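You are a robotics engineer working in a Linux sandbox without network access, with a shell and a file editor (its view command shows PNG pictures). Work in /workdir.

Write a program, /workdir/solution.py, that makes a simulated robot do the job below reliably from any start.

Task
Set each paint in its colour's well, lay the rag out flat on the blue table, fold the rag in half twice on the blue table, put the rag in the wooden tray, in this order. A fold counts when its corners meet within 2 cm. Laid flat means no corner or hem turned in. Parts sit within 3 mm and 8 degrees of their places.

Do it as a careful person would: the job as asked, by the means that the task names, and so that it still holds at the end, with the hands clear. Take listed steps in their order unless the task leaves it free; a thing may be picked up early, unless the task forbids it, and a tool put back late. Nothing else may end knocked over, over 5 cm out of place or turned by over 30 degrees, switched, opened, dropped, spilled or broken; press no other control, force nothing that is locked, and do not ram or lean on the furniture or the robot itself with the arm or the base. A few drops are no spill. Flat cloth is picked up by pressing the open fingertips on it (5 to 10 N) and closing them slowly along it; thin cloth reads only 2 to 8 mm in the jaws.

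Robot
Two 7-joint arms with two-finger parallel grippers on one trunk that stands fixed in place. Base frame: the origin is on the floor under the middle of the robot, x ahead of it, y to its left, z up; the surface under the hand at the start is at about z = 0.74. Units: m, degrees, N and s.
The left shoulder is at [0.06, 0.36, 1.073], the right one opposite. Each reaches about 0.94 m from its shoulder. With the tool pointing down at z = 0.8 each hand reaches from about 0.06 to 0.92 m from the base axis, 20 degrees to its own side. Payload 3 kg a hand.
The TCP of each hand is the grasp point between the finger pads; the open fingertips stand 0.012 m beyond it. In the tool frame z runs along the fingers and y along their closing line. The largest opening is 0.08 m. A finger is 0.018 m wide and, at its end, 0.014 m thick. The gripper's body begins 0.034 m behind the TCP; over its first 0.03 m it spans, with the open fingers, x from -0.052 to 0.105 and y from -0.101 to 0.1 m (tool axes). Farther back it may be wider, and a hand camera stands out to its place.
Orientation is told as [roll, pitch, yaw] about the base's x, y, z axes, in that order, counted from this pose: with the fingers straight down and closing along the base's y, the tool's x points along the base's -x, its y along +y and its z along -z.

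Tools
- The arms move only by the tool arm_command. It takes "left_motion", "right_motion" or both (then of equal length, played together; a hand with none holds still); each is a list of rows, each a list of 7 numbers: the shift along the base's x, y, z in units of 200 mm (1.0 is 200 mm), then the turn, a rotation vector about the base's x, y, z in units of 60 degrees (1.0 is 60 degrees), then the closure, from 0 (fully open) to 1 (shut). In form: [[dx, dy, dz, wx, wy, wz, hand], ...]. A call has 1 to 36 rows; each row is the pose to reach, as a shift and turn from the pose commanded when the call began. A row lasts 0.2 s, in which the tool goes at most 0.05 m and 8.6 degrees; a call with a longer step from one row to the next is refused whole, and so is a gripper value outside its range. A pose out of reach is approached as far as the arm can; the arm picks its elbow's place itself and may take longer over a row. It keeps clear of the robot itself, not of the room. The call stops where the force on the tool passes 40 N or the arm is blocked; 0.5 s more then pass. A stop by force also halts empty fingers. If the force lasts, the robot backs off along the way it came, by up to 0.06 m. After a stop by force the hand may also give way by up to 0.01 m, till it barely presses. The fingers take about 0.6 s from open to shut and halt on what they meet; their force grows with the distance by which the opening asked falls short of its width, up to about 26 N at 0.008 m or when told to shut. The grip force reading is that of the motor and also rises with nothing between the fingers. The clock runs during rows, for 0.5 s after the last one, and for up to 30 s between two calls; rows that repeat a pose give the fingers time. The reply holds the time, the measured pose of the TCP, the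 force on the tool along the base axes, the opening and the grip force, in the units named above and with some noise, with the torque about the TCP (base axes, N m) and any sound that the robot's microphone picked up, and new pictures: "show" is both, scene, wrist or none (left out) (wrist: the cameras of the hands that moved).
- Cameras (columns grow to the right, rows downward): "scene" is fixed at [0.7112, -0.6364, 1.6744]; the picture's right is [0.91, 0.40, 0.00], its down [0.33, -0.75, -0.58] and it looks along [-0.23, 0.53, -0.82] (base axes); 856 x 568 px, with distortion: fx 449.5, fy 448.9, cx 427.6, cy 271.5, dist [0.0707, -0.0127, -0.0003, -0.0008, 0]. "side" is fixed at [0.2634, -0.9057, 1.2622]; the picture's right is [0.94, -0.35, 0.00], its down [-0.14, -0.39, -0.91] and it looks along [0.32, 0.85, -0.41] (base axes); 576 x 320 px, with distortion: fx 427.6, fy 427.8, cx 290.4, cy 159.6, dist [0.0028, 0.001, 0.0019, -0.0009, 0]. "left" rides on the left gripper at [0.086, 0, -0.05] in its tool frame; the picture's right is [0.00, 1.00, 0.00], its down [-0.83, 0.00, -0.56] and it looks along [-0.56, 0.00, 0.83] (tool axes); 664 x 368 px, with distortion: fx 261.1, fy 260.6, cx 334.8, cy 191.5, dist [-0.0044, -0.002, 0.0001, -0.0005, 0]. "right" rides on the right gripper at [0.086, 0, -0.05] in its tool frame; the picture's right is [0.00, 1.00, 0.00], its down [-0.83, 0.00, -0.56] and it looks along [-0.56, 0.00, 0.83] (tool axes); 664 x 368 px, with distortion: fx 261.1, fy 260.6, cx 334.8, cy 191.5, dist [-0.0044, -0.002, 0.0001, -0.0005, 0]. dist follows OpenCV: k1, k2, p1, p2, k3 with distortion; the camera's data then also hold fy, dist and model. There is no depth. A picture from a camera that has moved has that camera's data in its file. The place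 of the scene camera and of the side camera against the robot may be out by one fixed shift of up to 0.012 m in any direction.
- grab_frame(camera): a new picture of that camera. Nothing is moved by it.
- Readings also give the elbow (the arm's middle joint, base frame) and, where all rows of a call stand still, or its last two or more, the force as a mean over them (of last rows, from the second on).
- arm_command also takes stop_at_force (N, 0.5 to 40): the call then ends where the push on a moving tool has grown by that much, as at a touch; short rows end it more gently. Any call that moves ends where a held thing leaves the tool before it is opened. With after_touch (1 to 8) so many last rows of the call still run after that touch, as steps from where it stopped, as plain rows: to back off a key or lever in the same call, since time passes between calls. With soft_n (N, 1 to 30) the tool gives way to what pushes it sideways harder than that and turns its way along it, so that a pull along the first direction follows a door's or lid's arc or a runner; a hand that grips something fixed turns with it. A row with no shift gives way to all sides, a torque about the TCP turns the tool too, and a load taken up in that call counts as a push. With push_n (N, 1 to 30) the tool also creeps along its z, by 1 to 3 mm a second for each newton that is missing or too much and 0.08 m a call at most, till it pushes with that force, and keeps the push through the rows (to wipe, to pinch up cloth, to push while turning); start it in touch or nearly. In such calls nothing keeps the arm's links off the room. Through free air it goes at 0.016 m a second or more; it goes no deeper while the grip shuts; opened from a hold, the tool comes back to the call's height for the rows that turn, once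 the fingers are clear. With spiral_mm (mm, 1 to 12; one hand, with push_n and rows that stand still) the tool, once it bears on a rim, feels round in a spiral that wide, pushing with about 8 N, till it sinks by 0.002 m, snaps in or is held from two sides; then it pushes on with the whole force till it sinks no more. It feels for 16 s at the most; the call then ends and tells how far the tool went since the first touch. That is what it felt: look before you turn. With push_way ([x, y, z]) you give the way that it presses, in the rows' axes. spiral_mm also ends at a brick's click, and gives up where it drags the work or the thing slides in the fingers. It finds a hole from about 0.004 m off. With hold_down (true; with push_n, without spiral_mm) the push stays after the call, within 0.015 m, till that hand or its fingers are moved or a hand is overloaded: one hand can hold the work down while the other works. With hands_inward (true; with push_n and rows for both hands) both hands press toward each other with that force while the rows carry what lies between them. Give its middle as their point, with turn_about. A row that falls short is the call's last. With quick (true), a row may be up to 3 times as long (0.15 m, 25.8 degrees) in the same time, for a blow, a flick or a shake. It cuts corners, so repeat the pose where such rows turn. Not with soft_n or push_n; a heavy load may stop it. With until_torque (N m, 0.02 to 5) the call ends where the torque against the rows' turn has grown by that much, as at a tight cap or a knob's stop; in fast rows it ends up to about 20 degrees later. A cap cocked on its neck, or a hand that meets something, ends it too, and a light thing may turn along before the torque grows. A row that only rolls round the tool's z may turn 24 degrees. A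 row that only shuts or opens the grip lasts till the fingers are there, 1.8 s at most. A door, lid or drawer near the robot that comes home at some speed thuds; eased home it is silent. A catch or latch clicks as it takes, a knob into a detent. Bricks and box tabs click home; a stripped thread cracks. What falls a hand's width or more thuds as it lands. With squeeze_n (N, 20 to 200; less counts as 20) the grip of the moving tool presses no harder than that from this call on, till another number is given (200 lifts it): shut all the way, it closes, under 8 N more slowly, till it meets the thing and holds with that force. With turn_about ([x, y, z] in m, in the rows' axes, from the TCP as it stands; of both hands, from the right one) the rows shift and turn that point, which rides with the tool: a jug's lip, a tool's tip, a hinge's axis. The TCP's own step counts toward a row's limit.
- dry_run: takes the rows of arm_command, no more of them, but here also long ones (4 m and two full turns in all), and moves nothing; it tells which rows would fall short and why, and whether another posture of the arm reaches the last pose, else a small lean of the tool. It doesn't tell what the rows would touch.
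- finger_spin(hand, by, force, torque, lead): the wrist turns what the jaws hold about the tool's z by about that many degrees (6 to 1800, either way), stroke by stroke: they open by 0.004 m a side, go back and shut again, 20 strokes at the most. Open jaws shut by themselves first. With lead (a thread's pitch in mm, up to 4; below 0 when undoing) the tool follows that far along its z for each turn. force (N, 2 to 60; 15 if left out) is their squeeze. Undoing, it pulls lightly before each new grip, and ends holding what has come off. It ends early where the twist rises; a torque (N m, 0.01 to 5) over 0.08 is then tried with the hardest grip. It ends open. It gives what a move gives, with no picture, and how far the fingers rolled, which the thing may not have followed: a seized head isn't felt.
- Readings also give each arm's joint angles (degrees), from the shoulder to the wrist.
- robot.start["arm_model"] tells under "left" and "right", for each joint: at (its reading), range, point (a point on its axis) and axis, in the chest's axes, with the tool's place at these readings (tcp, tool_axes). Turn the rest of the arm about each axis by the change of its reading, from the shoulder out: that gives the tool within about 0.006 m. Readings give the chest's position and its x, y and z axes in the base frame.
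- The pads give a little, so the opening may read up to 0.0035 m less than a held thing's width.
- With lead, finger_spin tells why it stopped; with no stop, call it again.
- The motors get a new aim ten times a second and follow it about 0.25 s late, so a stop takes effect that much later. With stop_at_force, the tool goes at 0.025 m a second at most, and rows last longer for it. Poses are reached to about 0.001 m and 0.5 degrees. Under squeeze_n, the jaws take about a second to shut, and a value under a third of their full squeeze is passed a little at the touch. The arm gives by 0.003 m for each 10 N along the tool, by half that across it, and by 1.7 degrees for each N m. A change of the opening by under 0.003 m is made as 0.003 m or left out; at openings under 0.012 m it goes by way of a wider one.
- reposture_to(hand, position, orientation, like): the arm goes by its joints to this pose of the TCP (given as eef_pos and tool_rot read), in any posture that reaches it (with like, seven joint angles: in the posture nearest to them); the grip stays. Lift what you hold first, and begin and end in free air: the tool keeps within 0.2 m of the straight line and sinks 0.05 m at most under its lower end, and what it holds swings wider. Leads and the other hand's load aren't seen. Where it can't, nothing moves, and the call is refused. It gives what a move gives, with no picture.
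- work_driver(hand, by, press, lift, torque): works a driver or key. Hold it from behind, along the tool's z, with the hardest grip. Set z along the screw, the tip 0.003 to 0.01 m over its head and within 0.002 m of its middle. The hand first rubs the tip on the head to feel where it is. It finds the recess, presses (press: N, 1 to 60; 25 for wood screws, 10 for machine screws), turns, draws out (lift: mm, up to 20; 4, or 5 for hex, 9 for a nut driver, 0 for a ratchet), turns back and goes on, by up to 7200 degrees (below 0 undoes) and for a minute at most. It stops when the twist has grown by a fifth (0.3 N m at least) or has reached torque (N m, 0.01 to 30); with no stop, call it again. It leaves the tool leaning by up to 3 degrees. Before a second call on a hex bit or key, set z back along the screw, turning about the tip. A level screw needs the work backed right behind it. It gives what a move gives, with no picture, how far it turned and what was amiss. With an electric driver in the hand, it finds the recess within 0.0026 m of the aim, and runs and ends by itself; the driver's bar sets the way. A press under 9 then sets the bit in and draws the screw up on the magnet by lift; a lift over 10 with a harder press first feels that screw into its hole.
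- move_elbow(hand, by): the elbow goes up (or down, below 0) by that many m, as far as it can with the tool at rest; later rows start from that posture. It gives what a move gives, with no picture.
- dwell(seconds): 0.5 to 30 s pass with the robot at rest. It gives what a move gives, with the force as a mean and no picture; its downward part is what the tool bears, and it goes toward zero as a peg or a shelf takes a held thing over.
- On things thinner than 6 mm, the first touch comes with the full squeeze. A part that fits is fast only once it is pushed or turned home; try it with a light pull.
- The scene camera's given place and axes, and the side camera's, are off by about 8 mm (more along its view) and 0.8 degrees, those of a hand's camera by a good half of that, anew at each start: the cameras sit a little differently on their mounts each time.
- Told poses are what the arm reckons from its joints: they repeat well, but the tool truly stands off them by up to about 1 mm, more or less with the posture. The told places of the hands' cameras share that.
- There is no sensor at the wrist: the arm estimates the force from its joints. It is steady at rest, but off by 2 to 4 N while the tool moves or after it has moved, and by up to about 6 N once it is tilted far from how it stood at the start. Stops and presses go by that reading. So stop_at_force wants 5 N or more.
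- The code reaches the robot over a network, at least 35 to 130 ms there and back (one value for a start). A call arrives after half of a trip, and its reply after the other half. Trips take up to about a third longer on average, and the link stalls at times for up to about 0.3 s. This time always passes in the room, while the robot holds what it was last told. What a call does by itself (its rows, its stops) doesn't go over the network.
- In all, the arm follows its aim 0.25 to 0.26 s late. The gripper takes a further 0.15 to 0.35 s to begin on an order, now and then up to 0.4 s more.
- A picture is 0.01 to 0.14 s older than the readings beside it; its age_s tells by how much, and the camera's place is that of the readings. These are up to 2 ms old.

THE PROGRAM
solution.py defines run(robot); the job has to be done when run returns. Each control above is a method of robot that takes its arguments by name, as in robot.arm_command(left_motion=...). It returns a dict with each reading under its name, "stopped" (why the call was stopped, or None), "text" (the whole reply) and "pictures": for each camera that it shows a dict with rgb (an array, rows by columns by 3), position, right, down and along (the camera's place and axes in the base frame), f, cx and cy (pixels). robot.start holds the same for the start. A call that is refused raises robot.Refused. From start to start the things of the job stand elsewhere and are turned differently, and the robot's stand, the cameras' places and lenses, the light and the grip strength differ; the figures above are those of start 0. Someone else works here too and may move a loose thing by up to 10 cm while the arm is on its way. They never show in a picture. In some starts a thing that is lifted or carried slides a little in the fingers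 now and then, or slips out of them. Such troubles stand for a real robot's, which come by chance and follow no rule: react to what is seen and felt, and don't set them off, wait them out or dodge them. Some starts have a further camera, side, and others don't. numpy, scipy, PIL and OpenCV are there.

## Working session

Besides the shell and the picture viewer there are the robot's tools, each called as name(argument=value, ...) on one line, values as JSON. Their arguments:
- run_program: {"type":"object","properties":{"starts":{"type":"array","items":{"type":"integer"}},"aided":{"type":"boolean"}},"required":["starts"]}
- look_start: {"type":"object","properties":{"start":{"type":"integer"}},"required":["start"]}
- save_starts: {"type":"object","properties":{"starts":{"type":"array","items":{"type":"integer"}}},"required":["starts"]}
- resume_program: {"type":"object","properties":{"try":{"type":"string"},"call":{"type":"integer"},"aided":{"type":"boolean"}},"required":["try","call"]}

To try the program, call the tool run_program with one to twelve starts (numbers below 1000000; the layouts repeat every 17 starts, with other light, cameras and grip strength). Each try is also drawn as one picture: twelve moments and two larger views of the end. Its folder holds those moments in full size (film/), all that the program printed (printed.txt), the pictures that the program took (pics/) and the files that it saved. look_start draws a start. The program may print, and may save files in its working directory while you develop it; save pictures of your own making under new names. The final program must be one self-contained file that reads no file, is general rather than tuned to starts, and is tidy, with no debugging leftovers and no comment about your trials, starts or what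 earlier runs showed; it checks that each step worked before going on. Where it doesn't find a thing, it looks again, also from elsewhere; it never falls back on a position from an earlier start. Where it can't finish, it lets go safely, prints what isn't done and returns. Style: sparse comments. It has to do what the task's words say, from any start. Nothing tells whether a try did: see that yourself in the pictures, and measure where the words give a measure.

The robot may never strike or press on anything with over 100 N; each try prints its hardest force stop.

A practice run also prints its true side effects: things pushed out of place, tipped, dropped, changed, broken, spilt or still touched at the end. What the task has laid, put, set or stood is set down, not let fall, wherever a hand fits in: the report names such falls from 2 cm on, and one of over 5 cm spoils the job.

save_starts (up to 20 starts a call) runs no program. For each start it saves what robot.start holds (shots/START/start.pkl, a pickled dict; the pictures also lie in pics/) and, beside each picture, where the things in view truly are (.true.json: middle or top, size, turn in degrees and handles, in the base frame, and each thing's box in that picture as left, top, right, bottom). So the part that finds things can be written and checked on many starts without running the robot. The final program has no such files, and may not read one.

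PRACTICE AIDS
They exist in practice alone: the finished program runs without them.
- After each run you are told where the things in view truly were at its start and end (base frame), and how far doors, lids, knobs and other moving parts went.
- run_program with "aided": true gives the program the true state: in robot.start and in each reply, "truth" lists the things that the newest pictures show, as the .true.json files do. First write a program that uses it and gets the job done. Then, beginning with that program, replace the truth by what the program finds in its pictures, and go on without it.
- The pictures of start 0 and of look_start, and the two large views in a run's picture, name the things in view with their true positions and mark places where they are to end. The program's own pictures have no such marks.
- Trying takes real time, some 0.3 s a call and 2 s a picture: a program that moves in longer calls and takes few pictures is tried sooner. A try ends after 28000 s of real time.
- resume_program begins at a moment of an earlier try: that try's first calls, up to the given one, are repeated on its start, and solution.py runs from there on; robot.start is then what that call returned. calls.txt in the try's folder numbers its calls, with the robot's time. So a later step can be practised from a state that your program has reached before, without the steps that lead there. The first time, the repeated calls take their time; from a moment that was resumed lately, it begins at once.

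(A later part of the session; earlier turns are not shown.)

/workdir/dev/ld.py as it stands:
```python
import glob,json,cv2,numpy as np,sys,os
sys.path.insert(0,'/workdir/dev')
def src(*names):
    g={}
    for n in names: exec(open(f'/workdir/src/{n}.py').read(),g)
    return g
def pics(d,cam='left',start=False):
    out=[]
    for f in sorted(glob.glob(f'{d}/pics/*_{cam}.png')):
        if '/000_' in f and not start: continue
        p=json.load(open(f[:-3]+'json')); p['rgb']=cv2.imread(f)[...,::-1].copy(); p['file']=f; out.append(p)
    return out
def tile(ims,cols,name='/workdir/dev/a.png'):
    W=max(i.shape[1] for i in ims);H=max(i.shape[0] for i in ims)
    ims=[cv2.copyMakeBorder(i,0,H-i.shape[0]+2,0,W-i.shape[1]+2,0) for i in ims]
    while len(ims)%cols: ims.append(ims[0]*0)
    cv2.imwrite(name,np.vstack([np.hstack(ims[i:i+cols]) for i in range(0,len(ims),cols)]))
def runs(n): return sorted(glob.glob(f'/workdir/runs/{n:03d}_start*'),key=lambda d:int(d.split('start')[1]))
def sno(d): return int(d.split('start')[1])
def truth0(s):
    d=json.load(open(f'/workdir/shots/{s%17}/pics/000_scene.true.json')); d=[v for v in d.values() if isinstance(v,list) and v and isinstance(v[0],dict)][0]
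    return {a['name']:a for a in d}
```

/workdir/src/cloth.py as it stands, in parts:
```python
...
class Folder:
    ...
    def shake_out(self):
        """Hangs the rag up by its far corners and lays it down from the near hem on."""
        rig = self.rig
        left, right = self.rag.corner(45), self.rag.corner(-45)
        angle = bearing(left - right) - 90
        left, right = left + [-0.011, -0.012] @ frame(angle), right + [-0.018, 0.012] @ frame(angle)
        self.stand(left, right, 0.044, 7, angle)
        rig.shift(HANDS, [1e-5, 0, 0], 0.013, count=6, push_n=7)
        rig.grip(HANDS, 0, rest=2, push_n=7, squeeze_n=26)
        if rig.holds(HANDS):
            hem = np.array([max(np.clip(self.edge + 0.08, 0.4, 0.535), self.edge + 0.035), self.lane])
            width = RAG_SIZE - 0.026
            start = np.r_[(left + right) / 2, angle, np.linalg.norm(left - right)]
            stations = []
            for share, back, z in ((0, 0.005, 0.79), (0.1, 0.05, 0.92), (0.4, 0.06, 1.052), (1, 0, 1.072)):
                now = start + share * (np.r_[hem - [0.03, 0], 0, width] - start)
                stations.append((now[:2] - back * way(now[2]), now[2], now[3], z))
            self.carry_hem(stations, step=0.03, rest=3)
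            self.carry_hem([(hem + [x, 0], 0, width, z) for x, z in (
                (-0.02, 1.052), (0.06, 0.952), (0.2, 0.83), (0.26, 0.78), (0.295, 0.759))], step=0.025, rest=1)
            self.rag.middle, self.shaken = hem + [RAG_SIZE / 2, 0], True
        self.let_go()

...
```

run_program(starts=[40,74,295,312,329,346,363,380,397,414,431,448], aided=true)

```text
start 40: the program ran to its end; ended at 429 s after 242 calls; force stops 0; side effects: none; picture: runs/069_start40/film.png
truly, at the start (base frame, m): enamel palette middle [0.499, 0.372, 0.745], turned 59.0 degrees; paint pan middle [0.314, 0.455, 0.751], turned -86.0 degrees; paint pan middle [0.32, 0.362, 0.751], turned -81.0 degrees; paint pan middle [0.307, 0.548, 0.751], turned -91.0 degrees; paint pan middle [0.31, 0.501, 0.751], turned -81.0 degrees; paint pan middle [0.317, 0.409, 0.751], turned -91.0 degrees; rag middle [0.467, 0.144, 0.75], its own corners [[0.325, 0.244, 0.741], [0.329, 0.07, 0.744], [0.614, 0.023, 0.741], [0.604, 0.236, 0.741]], 59% lying open; blue table top [0.595, 0.14, 0.74], turned 90.0 degrees; cloth tray top [0.512, -0.154, 0.745], turned -74.0 degrees; wooden tray middle [0.512, -0.154, 0.755], turned -74.0 degrees; grey paint tray middle [0.314, 0.455, 0.745], turned -86.0 degrees
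truly, at the end (base frame, m): enamel palette middle [0.499, 0.372, 0.745], turned 59.0 degrees; paint pan middle [0.314, 0.455, 0.751], turned -86.0 degrees; paint pan middle [0.32, 0.362, 0.751], turned -81.0 degrees; paint pan middle [0.307, 0.548, 0.751], turned -91.0 degrees; paint pan middle [0.31, 0.501, 0.751], turned -81.0 degrees; paint pan middle [0.317, 0.409, 0.751], turned -91.0 degrees; rag middle [0.509, -0.159, 0.749], its own corners [[0.433, -0.247, 0.752], [0.459, -0.254, 0.75], [0.461, -0.244, 0.758], [0.443, -0.244, 0.747]], 28% lying open; blue table top [0.595, 0.14, 0.74], turned 90.0 degrees; cloth tray top [0.513, -0.155, 0.745], turned -74.0 degrees; grey paint tray middle [0.314, 0.455, 0.745], turned -86.0 degrees; wooden tray middle [0.513, -0.155, 0.755], turned -74.0 degrees
Done

start 74: the program ran to its end; ended at 417 s after 243 calls; force stops 0; side effects: none; picture: runs/069_start74/film.png
truly, at the start (base frame, m): enamel palette middle [0.499, 0.372, 0.745], turned 59.0 degrees; paint pan middle [0.314, 0.455, 0.751], turned -86.0 degrees; paint pan middle [0.321, 0.362, 0.751], turned -81.0 degrees; paint pan middle [0.307, 0.547, 0.751], turned -91.0 degrees; paint pan middle [0.31, 0.501, 0.751], turned -81.0 degrees; paint pan middle [0.317, 0.408, 0.751], turned -91.0 degrees; rag middle [0.467, 0.144, 0.75], its own corners [[0.326, 0.244, 0.741], [0.329, 0.07, 0.744], [0.614, 0.023, 0.741], [0.604, 0.235, 0.741]], 59% lying open; blue table top [0.595, 0.14, 0.74], turned 90.0 degrees; cloth tray top [0.512, -0.154, 0.745], turned -74.0 degrees; wooden tray middle [0.512, -0.154, 0.755], turned -74.0 degrees; grey paint tray middle [0.314, 0.455, 0.745], turned -86.0 degrees
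truly, at the end (base frame, m): enamel palette middle [0.499, 0.372, 0.745], turned 59.0 degrees; paint pan middle [0.314, 0.455, 0.751], turned -86.0 degrees; paint pan middle [0.321, 0.362, 0.751], turned -81.0 degrees; paint pan middle [0.307, 0.547, 0.751], turned -91.0 degrees; paint pan middle [0.31, 0.501, 0.751], turned -81.0 degrees; paint pan middle [0.317, 0.408, 0.751], turned -91.0 degrees; rag middle [0.508, -0.169, 0.749], its own corners [[0.446, -0.268, 0.751], [0.458, -0.268, 0.756], [0.456, -0.258, 0.758], [0.464, -0.263, 0.746]], 27% lying open; blue table top [0.595, 0.14, 0.74], turned 90.0 degrees; cloth tray top [0.508, -0.157, 0.745], turned -74.0 degrees; grey paint tray middle [0.314, 0.455, 0.745], turned -86.0 degrees; wooden tray middle [0.508, -0.157, 0.755], turned -74.0 degrees
Done

start 295: the program ran to its end; ended at 440 s after 249 calls; force stops 0; side effects: none; picture: runs/069_start295/film.png
truly, at the start (base frame, m): enamel palette middle [0.499, 0.372, 0.745], turned 59.0 degrees; paint pan middle [0.314, 0.455, 0.751], turned -86.0 degrees; paint pan middle [0.321, 0.362, 0.751], turned -81.0 degrees; paint pan middle [0.307, 0.547, 0.751], turned -91.0 degrees; paint pan middle [0.31, 0.501, 0.751], turned -81.0 degrees; paint pan middle [0.317, 0.408, 0.751], turned -91.0 degrees; rag middle [0.467, 0.144, 0.75], its own corners [[0.326, 0.244, 0.741], [0.329, 0.07, 0.744], [0.614, 0.023, 0.741], [0.604, 0.235, 0.741]], 59% lying open; blue table top [0.595, 0.14, 0.74], turned 90.0 degrees; cloth tray top [0.512, -0.154, 0.745], turned -74.0 degrees; wooden tray middle [0.512, -0.154, 0.755], turned -74.0 degrees; grey paint tray middle [0.314, 0.455, 0.745], turned -86.0 degrees
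truly, at the end (base frame, m): enamel palette middle [0.499, 0.372, 0.745], turned 59.0 degrees; paint pan middle [0.314, 0.455, 0.751], turned -86.0 degrees; paint pan middle [0.321, 0.362, 0.751], turned -81.0 degrees; paint pan middle [0.307, 0.547, 0.751], turned -91.0 degrees; paint pan middle [0.31, 0.501, 0.751], turned -81.0 degrees; paint pan middle [0.317, 0.408, 0.751], turned -91.0 degrees; rag middle [0.492, -0.121, 0.759], its own corners [[0.495, -0.154, 0.746], [0.459, -0.258, 0.752], [0.458, -0.252, 0.755], [0.456, -0.139, 0.746]], 29% lying open; blue table top [0.595, 0.14, 0.74], turned 90.0 degrees; cloth tray top [0.511, -0.157, 0.745], turned -73.0 degrees; grey paint tray middle [0.314, 0.455, 0.745], turned -86.0 degrees; wooden tray middle [0.511, -0.157, 0.755], turned -73.0 degrees
Stopped: the rag doesn't lie folded inside the tray
Not done: put the rag in the wooden tray

start 312: the program ran to its end; ended at 434 s after 248 calls; force stops 1, the hardest at 40 N; side effects: none; picture: runs/069_start312/film.png
truly, at the start (base frame, m): enamel palette middle [0.499, 0.372, 0.745], turned 59.0 degrees; paint pan middle [0.314, 0.455, 0.751], turned -86.0 degrees; paint pan middle [0.32, 0.362, 0.751], turned -81.0 degrees; paint pan middle [0.307, 0.548, 0.751], turned -91.0 degrees; paint pan middle [0.31, 0.501, 0.751], turned -81.0 degrees; paint pan middle [0.317, 0.409, 0.751], turned -91.0 degrees; rag middle [0.467, 0.144, 0.75], its own corners [[0.325, 0.244, 0.741], [0.329, 0.07, 0.744], [0.614, 0.023, 0.741], [0.604, 0.236, 0.741]], 59% lying open; blue table top [0.595, 0.14, 0.74], turned 90.0 degrees; cloth tray top [0.512, -0.154, 0.745], turned -74.0 degrees; wooden tray middle [0.512, -0.154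, 0.755], turned -74.0 degrees; grey paint tray middle [0.314, 0.455, 0.745], turned -86.0 degrees
truly, at the end (base frame, m): enamel palette middle [0.499, 0.372, 0.745], turned 59.0 degrees; paint pan middle [0.314, 0.455, 0.751], turned -86.0 degrees; paint pan middle [0.32, 0.362, 0.751], turned -81.0 degrees; paint pan middle [0.307, 0.548, 0.751], turned -91.0 degrees; paint pan middle [0.31, 0.501, 0.751], turned -81.0 degrees; paint pan middle [0.317, 0.409, 0.751], turned -91.0 degrees; rag middle [0.54, -0.145, 0.753], its own corners [[0.475, -0.249, 0.756], [0.593, -0.098, 0.749], [0.481, -0.233, 0.755], [0.471, -0.243, 0.746]], 30% lying open; blue table top [0.595, 0.14, 0.74], turned 90.0 degrees; cloth tray top [0.516, -0.152, 0.745], turned -74.0 degrees; grey paint tray middle [0.314, 0.455, 0.745], turned -86.0 degrees; wooden tray middle [0.516, -0.152, 0.755], turned -74.0 degrees
Stopped: the rag doesn't lie folded inside the tray
Not done: put the rag in the wooden tray

start 329: the program ran to its end; ended at 434 s after 241 calls; force stops 0; side effects: none; picture: runs/069_start329/film.png
truly, at the start (base frame, m): enamel palette middle [0.499, 0.372, 0.745], turned 59.0 degrees; paint pan middle [0.314, 0.455, 0.751], turned -86.0 degrees; paint pan middle [0.32, 0.362, 0.751], turned -81.0 degrees; paint pan middle [0.307, 0.548, 0.751], turned -91.0 degrees; paint pan middle [0.31, 0.501, 0.751], turned -81.0 degrees; paint pan middle [0.317, 0.409, 0.751], turned -91.0 degrees; rag middle [0.467, 0.144, 0.75], its own corners [[0.325, 0.244, 0.741], [0.329, 0.07, 0.744], [0.614, 0.023, 0.741], [0.604, 0.236, 0.741]], 59% lying open; blue table top [0.595, 0.14, 0.74], turned 90.0 degrees; cloth tray top [0.512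, -0.154, 0.745], turned -74.0 degrees; wooden tray middle [0.512, -0.154, 0.755], turned -74.0 degrees; grey paint tray middle [0.314, 0.455, 0.745], turned -86.0 degrees
truly, at the end (base frame, m): enamel palette middle [0.499, 0.372, 0.745], turned 59.0 degrees; paint pan middle [0.314, 0.455, 0.751], turned -86.0 degrees; paint pan middle [0.32, 0.362, 0.751], turned -81.0 degrees; paint pan middle [0.307, 0.548, 0.751], turned -91.0 degrees; paint pan middle [0.31, 0.501, 0.751], turned -81.0 degrees; paint pan middle [0.317, 0.409, 0.751], turned -91.0 degrees; rag middle [0.504, -0.156, 0.751], its own corners [[0.455, -0.254, 0.751], [0.464, -0.256, 0.755], [0.456, -0.25, 0.757], [0.455, -0.252, 0.748]], 27% lying open; blue table top [0.595, 0.14, 0.74], turned 90.0 degrees; cloth tray top [0.513, -0.152, 0.745], turned -74.0 degrees; grey paint tray middle [0.314, 0.455, 0.745], turned -86.0 degrees; wooden tray middle [0.513, -0.152, 0.755], turned -74.0 degrees
Done

start 346: the program ran to its end; ended at 443 s after 241 calls; force stops 0; side effects: none; picture: runs/069_start346/film.png
truly, at the start (base frame, m): enamel palette middle [0.499, 0.372, 0.745], turned 59.0 degrees; paint pan middle [0.314, 0.455, 0.751], turned -86.0 degrees; paint pan middle [0.32, 0.362, 0.751], turned -81.0 degrees; paint pan middle [0.307, 0.548, 0.751], turned -91.0 degrees; paint pan middle [0.31, 0.501, 0.751], turned -81.0 degrees; paint pan middle [0.317, 0.409, 0.751], turned -91.0 degrees; rag middle [0.467, 0.144, 0.75], its own corners [[0.325, 0.244, 0.741], [0.329, 0.07, 0.744], [0.614, 0.023, 0.741], [0.604, 0.236, 0.741]], 59% lying open; blue table top [0.595, 0.14, 0.74], turned 90.0 degrees; cloth tray top [0.512, -0.154, 0.745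], turned -74.0 degrees; wooden tray middle [0.512, -0.154, 0.755], turned -74.0 degrees; grey paint tray middle [0.314, 0.455, 0.745], turned -86.0 degrees
truly, at the end (base frame, m): enamel palette middle [0.499, 0.372, 0.745], turned 59.0 degrees; paint pan middle [0.314, 0.455, 0.751], turned -86.0 degrees; paint pan middle [0.32, 0.362, 0.751], turned -81.0 degrees; paint pan middle [0.307, 0.548, 0.751], turned -91.0 degrees; paint pan middle [0.31, 0.501, 0.751], turned -81.0 degrees; paint pan middle [0.317, 0.409, 0.751], turned -91.0 degrees; rag middle [0.505, -0.173, 0.75], its own corners [[0.458, -0.267, 0.749], [0.463, -0.269, 0.752], [0.454, -0.264, 0.758], [0.446, -0.271, 0.746]], 28% lying open; blue table top [0.595, 0.14, 0.74], turned 90.0 degrees; cloth tray top [0.509, -0.162, 0.745], turned -74.0 degrees; grey paint tray middle [0.314, 0.455, 0.745], turned -86.0 degrees; wooden tray middle [0.509, -0.162, 0.755], turned -74.0 degrees
Done

start 363: the program ran to its end; ended at 456 s after 264 calls; force stops 0; side effects: none; picture: runs/069_start363/film.png
truly, at the start (base frame, m): enamel palette middle [0.499, 0.372, 0.745], turned 59.0 degrees; paint pan middle [0.314, 0.455, 0.751], turned -86.0 degrees; paint pan middle [0.32, 0.362, 0.751], turned -81.0 degrees; paint pan middle [0.307, 0.548, 0.751], turned -91.0 degrees; paint pan middle [0.31, 0.501, 0.751], turned -81.0 degrees; paint pan middle [0.317, 0.409, 0.751], turned -91.0 degrees; rag middle [0.467, 0.144, 0.75], its own corners [[0.325, 0.244, 0.741], [0.329, 0.07, 0.744], [0.614, 0.023, 0.741], [0.604, 0.236, 0.741]], 59% lying open; blue table top [0.595, 0.14, 0.74], turned 90.0 degrees; cloth tray top [0.512, -0.154, 0.745], turned -74.0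 degrees; wooden tray middle [0.512, -0.154, 0.755], turned -74.0 degrees; grey paint tray middle [0.314, 0.455, 0.745], turned -86.0 degrees
truly, at the end (base frame, m): enamel palette middle [0.499, 0.372, 0.745], turned 59.0 degrees; paint pan middle [0.314, 0.455, 0.751], turned -86.0 degrees; paint pan middle [0.32, 0.362, 0.751], turned -81.0 degrees; paint pan middle [0.307, 0.548, 0.751], turned -91.0 degrees; paint pan middle [0.31, 0.501, 0.751], turned -81.0 degrees; paint pan middle [0.317, 0.409, 0.751], turned -91.0 degrees; rag middle [0.449, -0.121, 0.765], its own corners [[0.346, -0.04, 0.751], [0.434, -0.22, 0.78], [0.469, -0.042, 0.746], [0.291, -0.158, 0.741]], 37% lying open; blue table top [0.595, 0.14, 0.74], turned 90.0 degrees; cloth tray top [0.508, -0.149, 0.745], turned -74.0 degrees; grey paint tray middle [0.314, 0.455, 0.745], turned -86.0 degrees; wooden tray middle [0.508, -0.149, 0.755], turned -74.0 degrees
Stopped: the rag doesn't lie folded inside the tray
Not done: put the rag in the wooden tray

start 380: the program ran to its end; ended at 420 s after 241 calls; force stops 0; side effects: none; picture: runs/069_start380/film.png
truly, at the start (base frame, m): enamel palette middle [0.499, 0.372, 0.745], turned 59.0 degrees; paint pan middle [0.314, 0.455, 0.751], turned -86.0 degrees; paint pan middle [0.32, 0.362, 0.751], turned -81.0 degrees; paint pan middle [0.307, 0.548, 0.751], turned -91.0 degrees; paint pan middle [0.31, 0.501, 0.751], turned -81.0 degrees; paint pan middle [0.317, 0.409, 0.751], turned -91.0 degrees; rag middle [0.467, 0.144, 0.75], its own corners [[0.325, 0.244, 0.741], [0.329, 0.07, 0.744], [0.614, 0.023, 0.741], [0.604, 0.236, 0.741]], 59% lying open; blue table top [0.595, 0.14, 0.74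], turned 90.0 degrees; cloth tray top [0.512, -0.154, 0.745], turned -74.0 degrees; wooden tray middle [0.512, -0.154, 0.755], turned -74.0 degrees
truly, at the end (base frame, m): enamel palette middle [0.499, 0.372, 0.745], turned 59.0 degrees; paint pan middle [0.314, 0.455, 0.751], turned -86.0 degrees; paint pan middle [0.32, 0.362, 0.751], turned -81.0 degrees; paint pan middle [0.307, 0.548, 0.751], turned -91.0 degrees; paint pan middle [0.31, 0.501, 0.751], turned -81.0 degrees; paint pan middle [0.317, 0.409, 0.751], turned -91.0 degrees; rag middle [0.495, -0.157, 0.756], its own corners [[0.453, -0.257, 0.75], [0.467, -0.254, 0.751], [0.465, -0.249, 0.752], [0.458, -0.25, 0.747]], 25% lying open; blue table top [0.595, 0.14, 0.74], turned 90.0 degrees; cloth tray top [0.506, -0.156, 0.745], turned -73.0 degrees; grey paint tray middle [0.314, 0.455, 0.745], turned -86.0 degrees; wooden tray middle [0.506, -0.156, 0.755], turned -73.0 degrees
Done

start 397: the program ran to its end; ended at 444 s after 242 calls; force stops 0; side effects: none; picture: runs/069_start397/film.png
truly, at the start (base frame, m): enamel palette middle [0.499, 0.372, 0.745], turned 59.0 degrees; paint pan middle [0.314, 0.455, 0.751], turned -86.0 degrees; paint pan middle [0.321, 0.362, 0.751], turned -81.0 degrees; paint pan middle [0.307, 0.547, 0.751], turned -91.0 degrees; paint pan middle [0.31, 0.501, 0.751], turned -81.0 degrees; paint pan middle [0.317, 0.408, 0.751], turned -91.0 degrees; rag middle [0.467, 0.144, 0.75], its own corners [[0.326, 0.244, 0.741], [0.329, 0.07, 0.744], [0.614, 0.023, 0.741], [0.604, 0.235, 0.741]], 59% lying open; blue table top [0.595, 0.14, 0.74], turned 90.0 degrees; cloth tray top [0.512, -0.154, 0.745], turned -74.0 degrees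; wooden tray middle [0.512, -0.154, 0.755], turned -74.0 degrees; grey paint tray middle [0.314, 0.455, 0.745], turned -86.0 degrees
truly, at the end (base frame, m): enamel palette middle [0.499, 0.372, 0.745], turned 59.0 degrees; paint pan middle [0.314, 0.455, 0.751], turned -86.0 degrees; paint pan middle [0.321, 0.362, 0.751], turned -81.0 degrees; paint pan middle [0.307, 0.547, 0.751], turned -91.0 degrees; paint pan middle [0.31, 0.501, 0.751], turned -81.0 degrees; paint pan middle [0.317, 0.408, 0.751], turned -91.0 degrees; rag middle [0.51, -0.159, 0.75], its own corners [[0.461, -0.253, 0.748], [0.469, -0.255, 0.75], [0.452, -0.247, 0.756], [0.452, -0.257, 0.746]], 28% lying open; blue table top [0.595, 0.14, 0.74], turned 90.0 degrees; cloth tray top [0.514, -0.15, 0.745], turned -74.0 degrees; grey paint tray middle [0.314, 0.455, 0.745], turned -86.0 degrees; wooden tray middle [0.514, -0.15, 0.755], turned -74.0 degrees
Done

start 414: the program ran to its end; ended at 416 s after 238 calls; force stops 0; side effects: none; picture: runs/069_start414/film.png
truly, at the start (base frame, m): enamel palette middle [0.499, 0.372, 0.745], turned 59.0 degrees; paint pan middle [0.314, 0.455, 0.751], turned -86.0 degrees; paint pan middle [0.321, 0.362, 0.751], turned -81.0 degrees; paint pan middle [0.307, 0.547, 0.751], turned -91.0 degrees; paint pan middle [0.31, 0.501, 0.751], turned -81.0 degrees; paint pan middle [0.317, 0.408, 0.751], turned -91.0 degrees; rag middle [0.467, 0.144, 0.75], its own corners [[0.326, 0.244, 0.741], [0.329, 0.07, 0.744], [0.614, 0.023, 0.741], [0.604, 0.235, 0.741]], 59% lying open; blue table top [0.595, 0.14, 0.74], turned 90.0 degrees; cloth tray top [0.512, -0.154, 0.745], turned -74.0 degrees; wooden tray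 middle [0.512, -0.154, 0.755], turned -74.0 degrees; grey paint tray middle [0.314, 0.455, 0.745], turned -86.0 degrees
truly, at the end (base frame, m): enamel palette middle [0.499, 0.372, 0.745], turned 59.0 degrees; paint pan middle [0.314, 0.455, 0.751], turned -86.0 degrees; paint pan middle [0.321, 0.362, 0.751], turned -81.0 degrees; paint pan middle [0.307, 0.547, 0.751], turned -91.0 degrees; paint pan middle [0.31, 0.501, 0.751], turned -81.0 degrees; paint pan middle [0.317, 0.408, 0.751], turned -91.0 degrees; rag middle [0.509, -0.158, 0.749], its own corners [[0.444, -0.253, 0.753], [0.459, -0.254, 0.754], [0.46, -0.245, 0.758], [0.453, -0.249, 0.746]], 28% lying open; blue table top [0.595, 0.14, 0.74], turned 90.0 degrees; cloth tray top [0.512, -0.153, 0.745], turned -73.0 degrees; grey paint tray middle [0.314, 0.455, 0.745], turned -86.0 degrees; wooden tray middle [0.512, -0.153, 0.755], turned -73.0 degrees
Done

start 431: the program ran to its end; ended at 427 s after 242 calls; force stops 0; side effects: none; picture: runs/069_start431/film.png
truly, at the start (base frame, m): enamel palette middle [0.499, 0.372, 0.745], turned 59.0 degrees; paint pan middle [0.314, 0.455, 0.751], turned -86.0 degrees; paint pan middle [0.321, 0.362, 0.751], turned -81.0 degrees; paint pan middle [0.307, 0.547, 0.751], turned -91.0 degrees; paint pan middle [0.31, 0.501, 0.751], turned -81.0 degrees; paint pan middle [0.317, 0.408, 0.751], turned -91.0 degrees; rag middle [0.467, 0.144, 0.75], its own corners [[0.326, 0.244, 0.741], [0.329, 0.07, 0.744], [0.614, 0.023, 0.741], [0.604, 0.235, 0.741]], 59% lying open; blue table top [0.595, 0.14, 0.74], turned 90.0 degrees; cloth tray top [0.512, -0.154, 0.745], turned -74.0 degrees; wooden tray middle [0.512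, -0.154, 0.755], turned -74.0 degrees; grey paint tray middle [0.314, 0.455, 0.745], turned -86.0 degrees
truly, at the end (base frame, m): enamel palette middle [0.499, 0.372, 0.745], turned 59.0 degrees; paint pan middle [0.314, 0.455, 0.751], turned -86.0 degrees; paint pan middle [0.321, 0.362, 0.751], turned -81.0 degrees; paint pan middle [0.307, 0.547, 0.751], turned -91.0 degrees; paint pan middle [0.31, 0.501, 0.751], turned -81.0 degrees; paint pan middle [0.317, 0.408, 0.751], turned -91.0 degrees; rag middle [0.502, -0.162, 0.749], its own corners [[0.442, -0.26, 0.749], [0.456, -0.26, 0.752], [0.45, -0.249, 0.757], [0.45, -0.256, 0.747]], 27% lying open; blue table top [0.595, 0.14, 0.74], turned 90.0 degrees; cloth tray top [0.507, -0.15, 0.745], turned -74.0 degrees; grey paint tray middle [0.314, 0.455, 0.745], turned -86.0 degrees; wooden tray middle [0.507, -0.15, 0.755], turned -74.0 degrees
Done

start 448: the program ran to its end; ended at 424 s after 241 calls; force stops 0; side effects: none; picture: runs/069_start448/film.png
truly, at the start (base frame, m): enamel palette middle [0.499, 0.372, 0.745], turned 59.0 degrees; paint pan middle [0.314, 0.455, 0.751], turned -86.0 degrees; paint pan middle [0.32, 0.362, 0.751], turned -81.0 degrees; paint pan middle [0.307, 0.548, 0.751], turned -91.0 degrees; paint pan middle [0.31, 0.501, 0.751], turned -81.0 degrees; paint pan middle [0.317, 0.409, 0.751], turned -91.0 degrees; rag middle [0.467, 0.144, 0.75], its own corners [[0.325, 0.244, 0.741], [0.329, 0.07, 0.744], [0.614, 0.023, 0.741], [0.604, 0.236, 0.741]], 59% lying open; blue table top [0.595, 0.14, 0.74], turned 90.0 degrees; cloth tray top [0.512, -0.154, 0.745], turned -74.0 degrees; wooden tray middle [0.512, -0.154, 0.755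], turned -74.0 degrees; grey paint tray middle [0.314, 0.455, 0.745], turned -86.0 degrees
truly, at the end (base frame, m): enamel palette middle [0.499, 0.372, 0.745], turned 59.0 degrees; paint pan middle [0.314, 0.455, 0.751], turned -86.0 degrees; paint pan middle [0.32, 0.362, 0.751], turned -81.0 degrees; paint pan middle [0.307, 0.548, 0.751], turned -91.0 degrees; paint pan middle [0.31, 0.501, 0.751], turned -81.0 degrees; paint pan middle [0.317, 0.409, 0.751], turned -91.0 degrees; rag middle [0.501, -0.165, 0.751], its own corners [[0.451, -0.263, 0.747], [0.462, -0.26, 0.75], [0.45, -0.257, 0.759], [0.446, -0.262, 0.746]], 28% lying open; blue table top [0.595, 0.14, 0.74], turned 90.0 degrees; cloth tray top [0.505, -0.154, 0.745], turned -74.0 degrees; grey paint tray middle [0.314, 0.455, 0.745], turned -86.0 degrees; wooden tray middle [0.505, -0.154, 0.755], turned -74.0 degrees
Done
```

```bash
cd /workdir/dev; python sh.py 69; python f3.py 2 69 | cut -c1-230; python res.py 69
```

```text
69 329 L 6 c3 off  11.3  13.7 z0 1 tipz 1.7 yaw   2.8 gap 3.0 3.0 gf 5 blunt 16 z 1 top 12 end z 1 top 6
69 397 L 6 c3 off  11.4  12.3 z0 1 tipz 1.8 yaw   2.7 gap 2.6 2.6 gf 23 blunt 16 z 1 top 13 end z 1 top 7
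69 346 L 6 c3 off  11.6  11.9 z0 1 tipz 1.9 yaw   2.6 gap 2.4 2.6 gf 26 blunt 14 z 1 top 13 end z 1 top 7
69 380 L 6 c3 off  10.7  12.7 z0 1 tipz 1.0 yaw   2.4 gap 3.1 2.9 gf 4 blunt 13 z 8 top 12 end z 5 top 6
69 431 L 6 c3 off  11.0  12.6 z0 1 tipz 2.1 yaw   2.8 gap 4.0 2.1 gf 3 blunt 11 z 13 top 13 end z 9 top 9
69 414 L 6 c3 off  10.4  11.2 z0 1 tipz 1.8 yaw   2.5 gap 5.6 2.0 gf 6 blunt 11 z 9 top 13 end z 6 top 6
69 363 L 6 c3 off  11.2  12.0 z0 1 tipz 1.8 yaw   2.7 gap 4.7 1.8 gf 6 blunt 11 z 6 top 13 end z 5 top 7
69 312 L 6 c3 off  11.2  13.8 z0 1 tipz 1.8 yaw   2.3 gap 2.0 2.0 gf 23 blunt 10 z 9 top 13 end z 5 top 7
69 448 L 6 c3 off  11.1  13.0 z0 1 tipz 1.8 yaw   2.5 gap 4.4 1.8 gf 7 blunt 10 z 10 top 11 end z 6 top 7
69  40 L 6 c3 off  11.3  12.3 z0 1 tipz 1.5 yaw   2.5 gap 3.1 2.1 gf 5 blunt 10 z 10 top 13 end z 8 top 8
69  74 L 6 c3 off  10.2  12.0 z0 1 tipz 2.0 yaw   3.0 gap 4.0 2.0 gf 6 blunt 10 z 9 top 14 end z 6 top 6
69 295 L 6 c3 off  10.3  13.1 z0 1 tipz 1.8 yaw   2.2 gap 2.8 2.8 gf 3 blunt 7 z 3 top 11 end z 1 top 6
69  40 low 17 oh 17 true  17, 16 gap 2.6 1.8 tip  10, 20 held x  -8, -6 z  15, 10 | far seen-true   3 shift   0,  0   4,  6 | land-tip  35, 28 d  15,  8 dy   8, 14
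69  74 low 17 oh 18 true  19, 18 gap 2.6 2.6 tip   9, 20 held x  -8, -5 z  16, 10 | far seen-true  -2 shift   0,  0   2,  3 | land-tip  32, 25 d   5, -2 dy  -2, -3
69 295 low 17 oh 16 true  17, 16 gap 2.4 3.5 tip  10, 20 held x -13,-11 z  26, 20 | far seen-true   0 shift  -5, -5 -10,-10 | land-tip  53, 46 d  31, 24 dy   2,  1
69 312 low 18 oh 16 true  17, 16 gap 2.0 2.5 tip   8, 20 held x  -5, -1 z  11,  3 | far seen-true  -1 shift   0,  0   0,  3 | land-tip -53, 16 d -76, -7 dy 119,  3
69 329 low 18 oh 18 true  19, 18 gap 2.7 11.0 tip  10, 20 held x -10, -8 z  18, 13 | far seen-true  -3 shift   0,  0  -1, -1 | land-tip  37, 29 d  12,  4 dy   2, -1
69 346 low 18 oh 16 true  18, 16 gap 2.4 2.4 tip   9, 20 held x  -8, -6 z  16, 10 | far seen-true  -1 shift   1,  0   3,  5 | land-tip  28, 20 d   5, -3 dy   9,  1
69 363 low 17 oh 16 true  15, 18 gap 2.6 3.1 tip  10, 20 held x -10, -7 z  19, 11 | far seen-true  -3 shift  -8, -8 -15,-15 | land-tip  58,-62 d  33,-87 dy   6, 27
69 380 low 18 oh 17 true  17, 18 gap 2.6 2.0 tip   9, 20 held x  -7, -6 z  13, 10 | far seen-true   7 shift   0,  0   1,  6 | land-tip  28, 24 d  11,  7 dy   8,  7
69 397 low 17 oh 16 true  19, 16 gap 2.2 2.2 tip   9, 21 held x  -7, -3 z  13,  5 | far seen-true  -1 shift   0,  1   1,  3 | land-tip  28, 17 d   5, -6 dy  13,  0
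69 414 low 18 oh 17 true  18, 20 gap 2.4 2.4 tip  10, 21 held x  -8, -7 z  13, 10 | far seen-true   2 shift   0,  0   1,  3 | land-tip  28, 22 d   7,  1 dy   6,  7
69 431 low 17 oh 18 true  18, 15 gap 2.5 2.0 tip   9, 20 held x  -8, -5 z  16, 10 | far seen-true  -3 shift   0,  0   2,  5 | land-tip  31, 21 d   4, -6 dy   6,  2
69 448 low 18 oh 17 true  17, 17 gap 2.4 2.8 tip  10, 20 held x  -8, -7 z  14, 12 | far seen-true  -1 shift   0,  0   2,  2 | land-tip  28, 23 d   4, -1 dy  14,  5
40 e245 s18 F1 10,-3,6 1,0,1 s17 | F2 -1,-10,6 15,8,8 8,14,10 =25 s42 | T 7,-7,5 0,19,3 -9,16,11 =29 t429/761
74 e246 s18 F1 14,-7,8 3,0,1 s17 | F2 -5,-15,6 5,-2,14 -2,-3,14 =18 s42 | T 11,-12,6 5,-2,10 0,-9,12 =18 t417/732
295 e245 s18 F1 4,0,2 1,0,2 s17 | F2 0,-3,2 31,2,2 24,1,5 =31 s42 | T -4,41,0 103,59,6 98,55,9 =119 NO False [155 222] !! TROUBLE the rag doesn't lie folded inside the tray t439/751
312 e245 {STOP row 1 (left hand): 40 N } s18 F1 -10,-4,9 -16,0,5 s18 | F2 -2,10,2 -76,119,2 -7,3,6 =141 s42 | T 4,6,10 -185,36,3 -12,4,9 =193 NO False [199 170] !! TROUBLE the rag doesn't lie folded inside the tray t434/758
329 e245 s18 F1 1,1,8 -1,0,2 s18 | F2 1,-2,5 12,2,8 4,-1,15 =15 s42 | T 0,1,4 -1,11,8 -2,2,12 =13 t433/736
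346 e245 s18 F1 -10,-3,15 -7,-1,5 s18 | F2 0,9,5 5,9,8 -3,1,13 =13 s42 | T -8,8,3 -9,13,6 -9,3,13 =17 t442/754
363 e244 s18 F1 -4,-1,17 4,5,3 s17 | F2 -1,-2,14 33,6,0 -87,27,8 =122 s42 | T -130,-8,8 -16,154,40 -188,97,5 =211 NO False [221 224] !! TROUBLE the rag doesn't lie folded inside the tray t456/796
380 e245 s18 F1 3,1,2 1,3,1 s18 | F2 5,-2,2 11,8,6 7,7,9 =14 s42 | T 7,-2,3 0,9,4 -4,6,5 =15 t420/733
397 e245 s18 F1 -10,-4,14 -11,-2,4 s17 | F2 -3,9,2 5,13,4 -6,0,11 =18 s42 | T -7,5,2 -9,14,3 -7,-4,10 =20 t443/758
414 e246 s18 F1 4,-2,12 2,4,0 s18 | F2 -1,-6,8 7,6,14 1,7,14 =16 s42 | T 7,-5,7 0,9,8 -7,5,12 =18 t416/748
431 e245 s18 F1 5,-5,9 -1,-1,4 s17 | F2 -2,-7,9 4,6,13 -6,2,14 =15 s42 | T 7,-4,3 0,7,5 -6,-3,11 =16 t426/735
448 e245 s18 F1 -11,3,3 -9,1,6 s18 | F2 2,6,1 4,14,9 -1,5,17 =17 s42 | T -1,5,1 -9,13,4 -6,2,13 =16 t424/740
```

```bash
cd /workdir && sed -i 's/left + \[-0.011, -0.012\]/left + [-0.018, -0.012]/' src/cloth.py; cd dev; ls ../runs/069_start295/ | grep v_; python -c "
from ld import *
ims=[]
for s in (295,363,74,448,40):
  d=f'/workdir/runs/069_start{s}/'
  ims.append(cv2.resize(cv2.imread(d+'t_second_fold2.png')[180:,90:330],(276,276)))
  for n in ('v_scoop3_l','v_scoop4_l'):
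    ims.append(cv2.imread(d+n+'.png')[70:346,90:570])
ims=[np.hstack(ims[i:i+3]) for i in range(0,len(ims),3)]
cv2.imwrite('a.png',np.vstack(ims))
"; for s in 295 363 74 448 40; do grep -E '^(UV second_fold2|N low)' ../runs/069_start$s/log.txt | tr '\n' ' '; echo; done
```

```text
v_scoop1_l.png
v_scoop1_r.png
v_scoop2_l.png
v_scoop2_r.png
v_scoop3_l.png
v_scoop3_r.png
v_scoop4_l.png
v_scoop4_r.png
v_scoop5_r.png
v_scoop6_r.png
N low 18 [22 23] UV second_fold2 u [302 -17 -16 302] v [-80 -84 -84 -77] z [ 2 -2 -6  1] max 319 top 16 open 0.53 N low 17 [23 16] N low 42 [27] 
N low 18 [21 22] UV second_fold2 u [300 -15 -18 301] v [-80 -88 -85 -83] z [17  1 -6  1] max 319 top 19 open 0.52 N low 17 [22 16] N low 42 [27] 
N low 18 [22 22] UV second_fold2 u [295 -19 -18 301] v [-86 -83 -81 -73] z [ 9 -2 -6  1] max 320 top 18 open 0.52 N low 17 [24 18] N low 42 [27] 
N low 18 [24 23] UV second_fold2 u [302 -17 -17 300] v [-82 -74 -84 -91] z [ 6  2 -4  3] max 319 top 17 open 0.53 N low 18 [21 17] N low 42 [27] 
N low 18 [23 22] UV second_fold2 u [298 -17 -16 301] v [-86 -86 -84 -76] z [ 8 -2 -5  2] max 318 top 19 open 0.52 N low 17 [23 17] N low 42 [27] 
```

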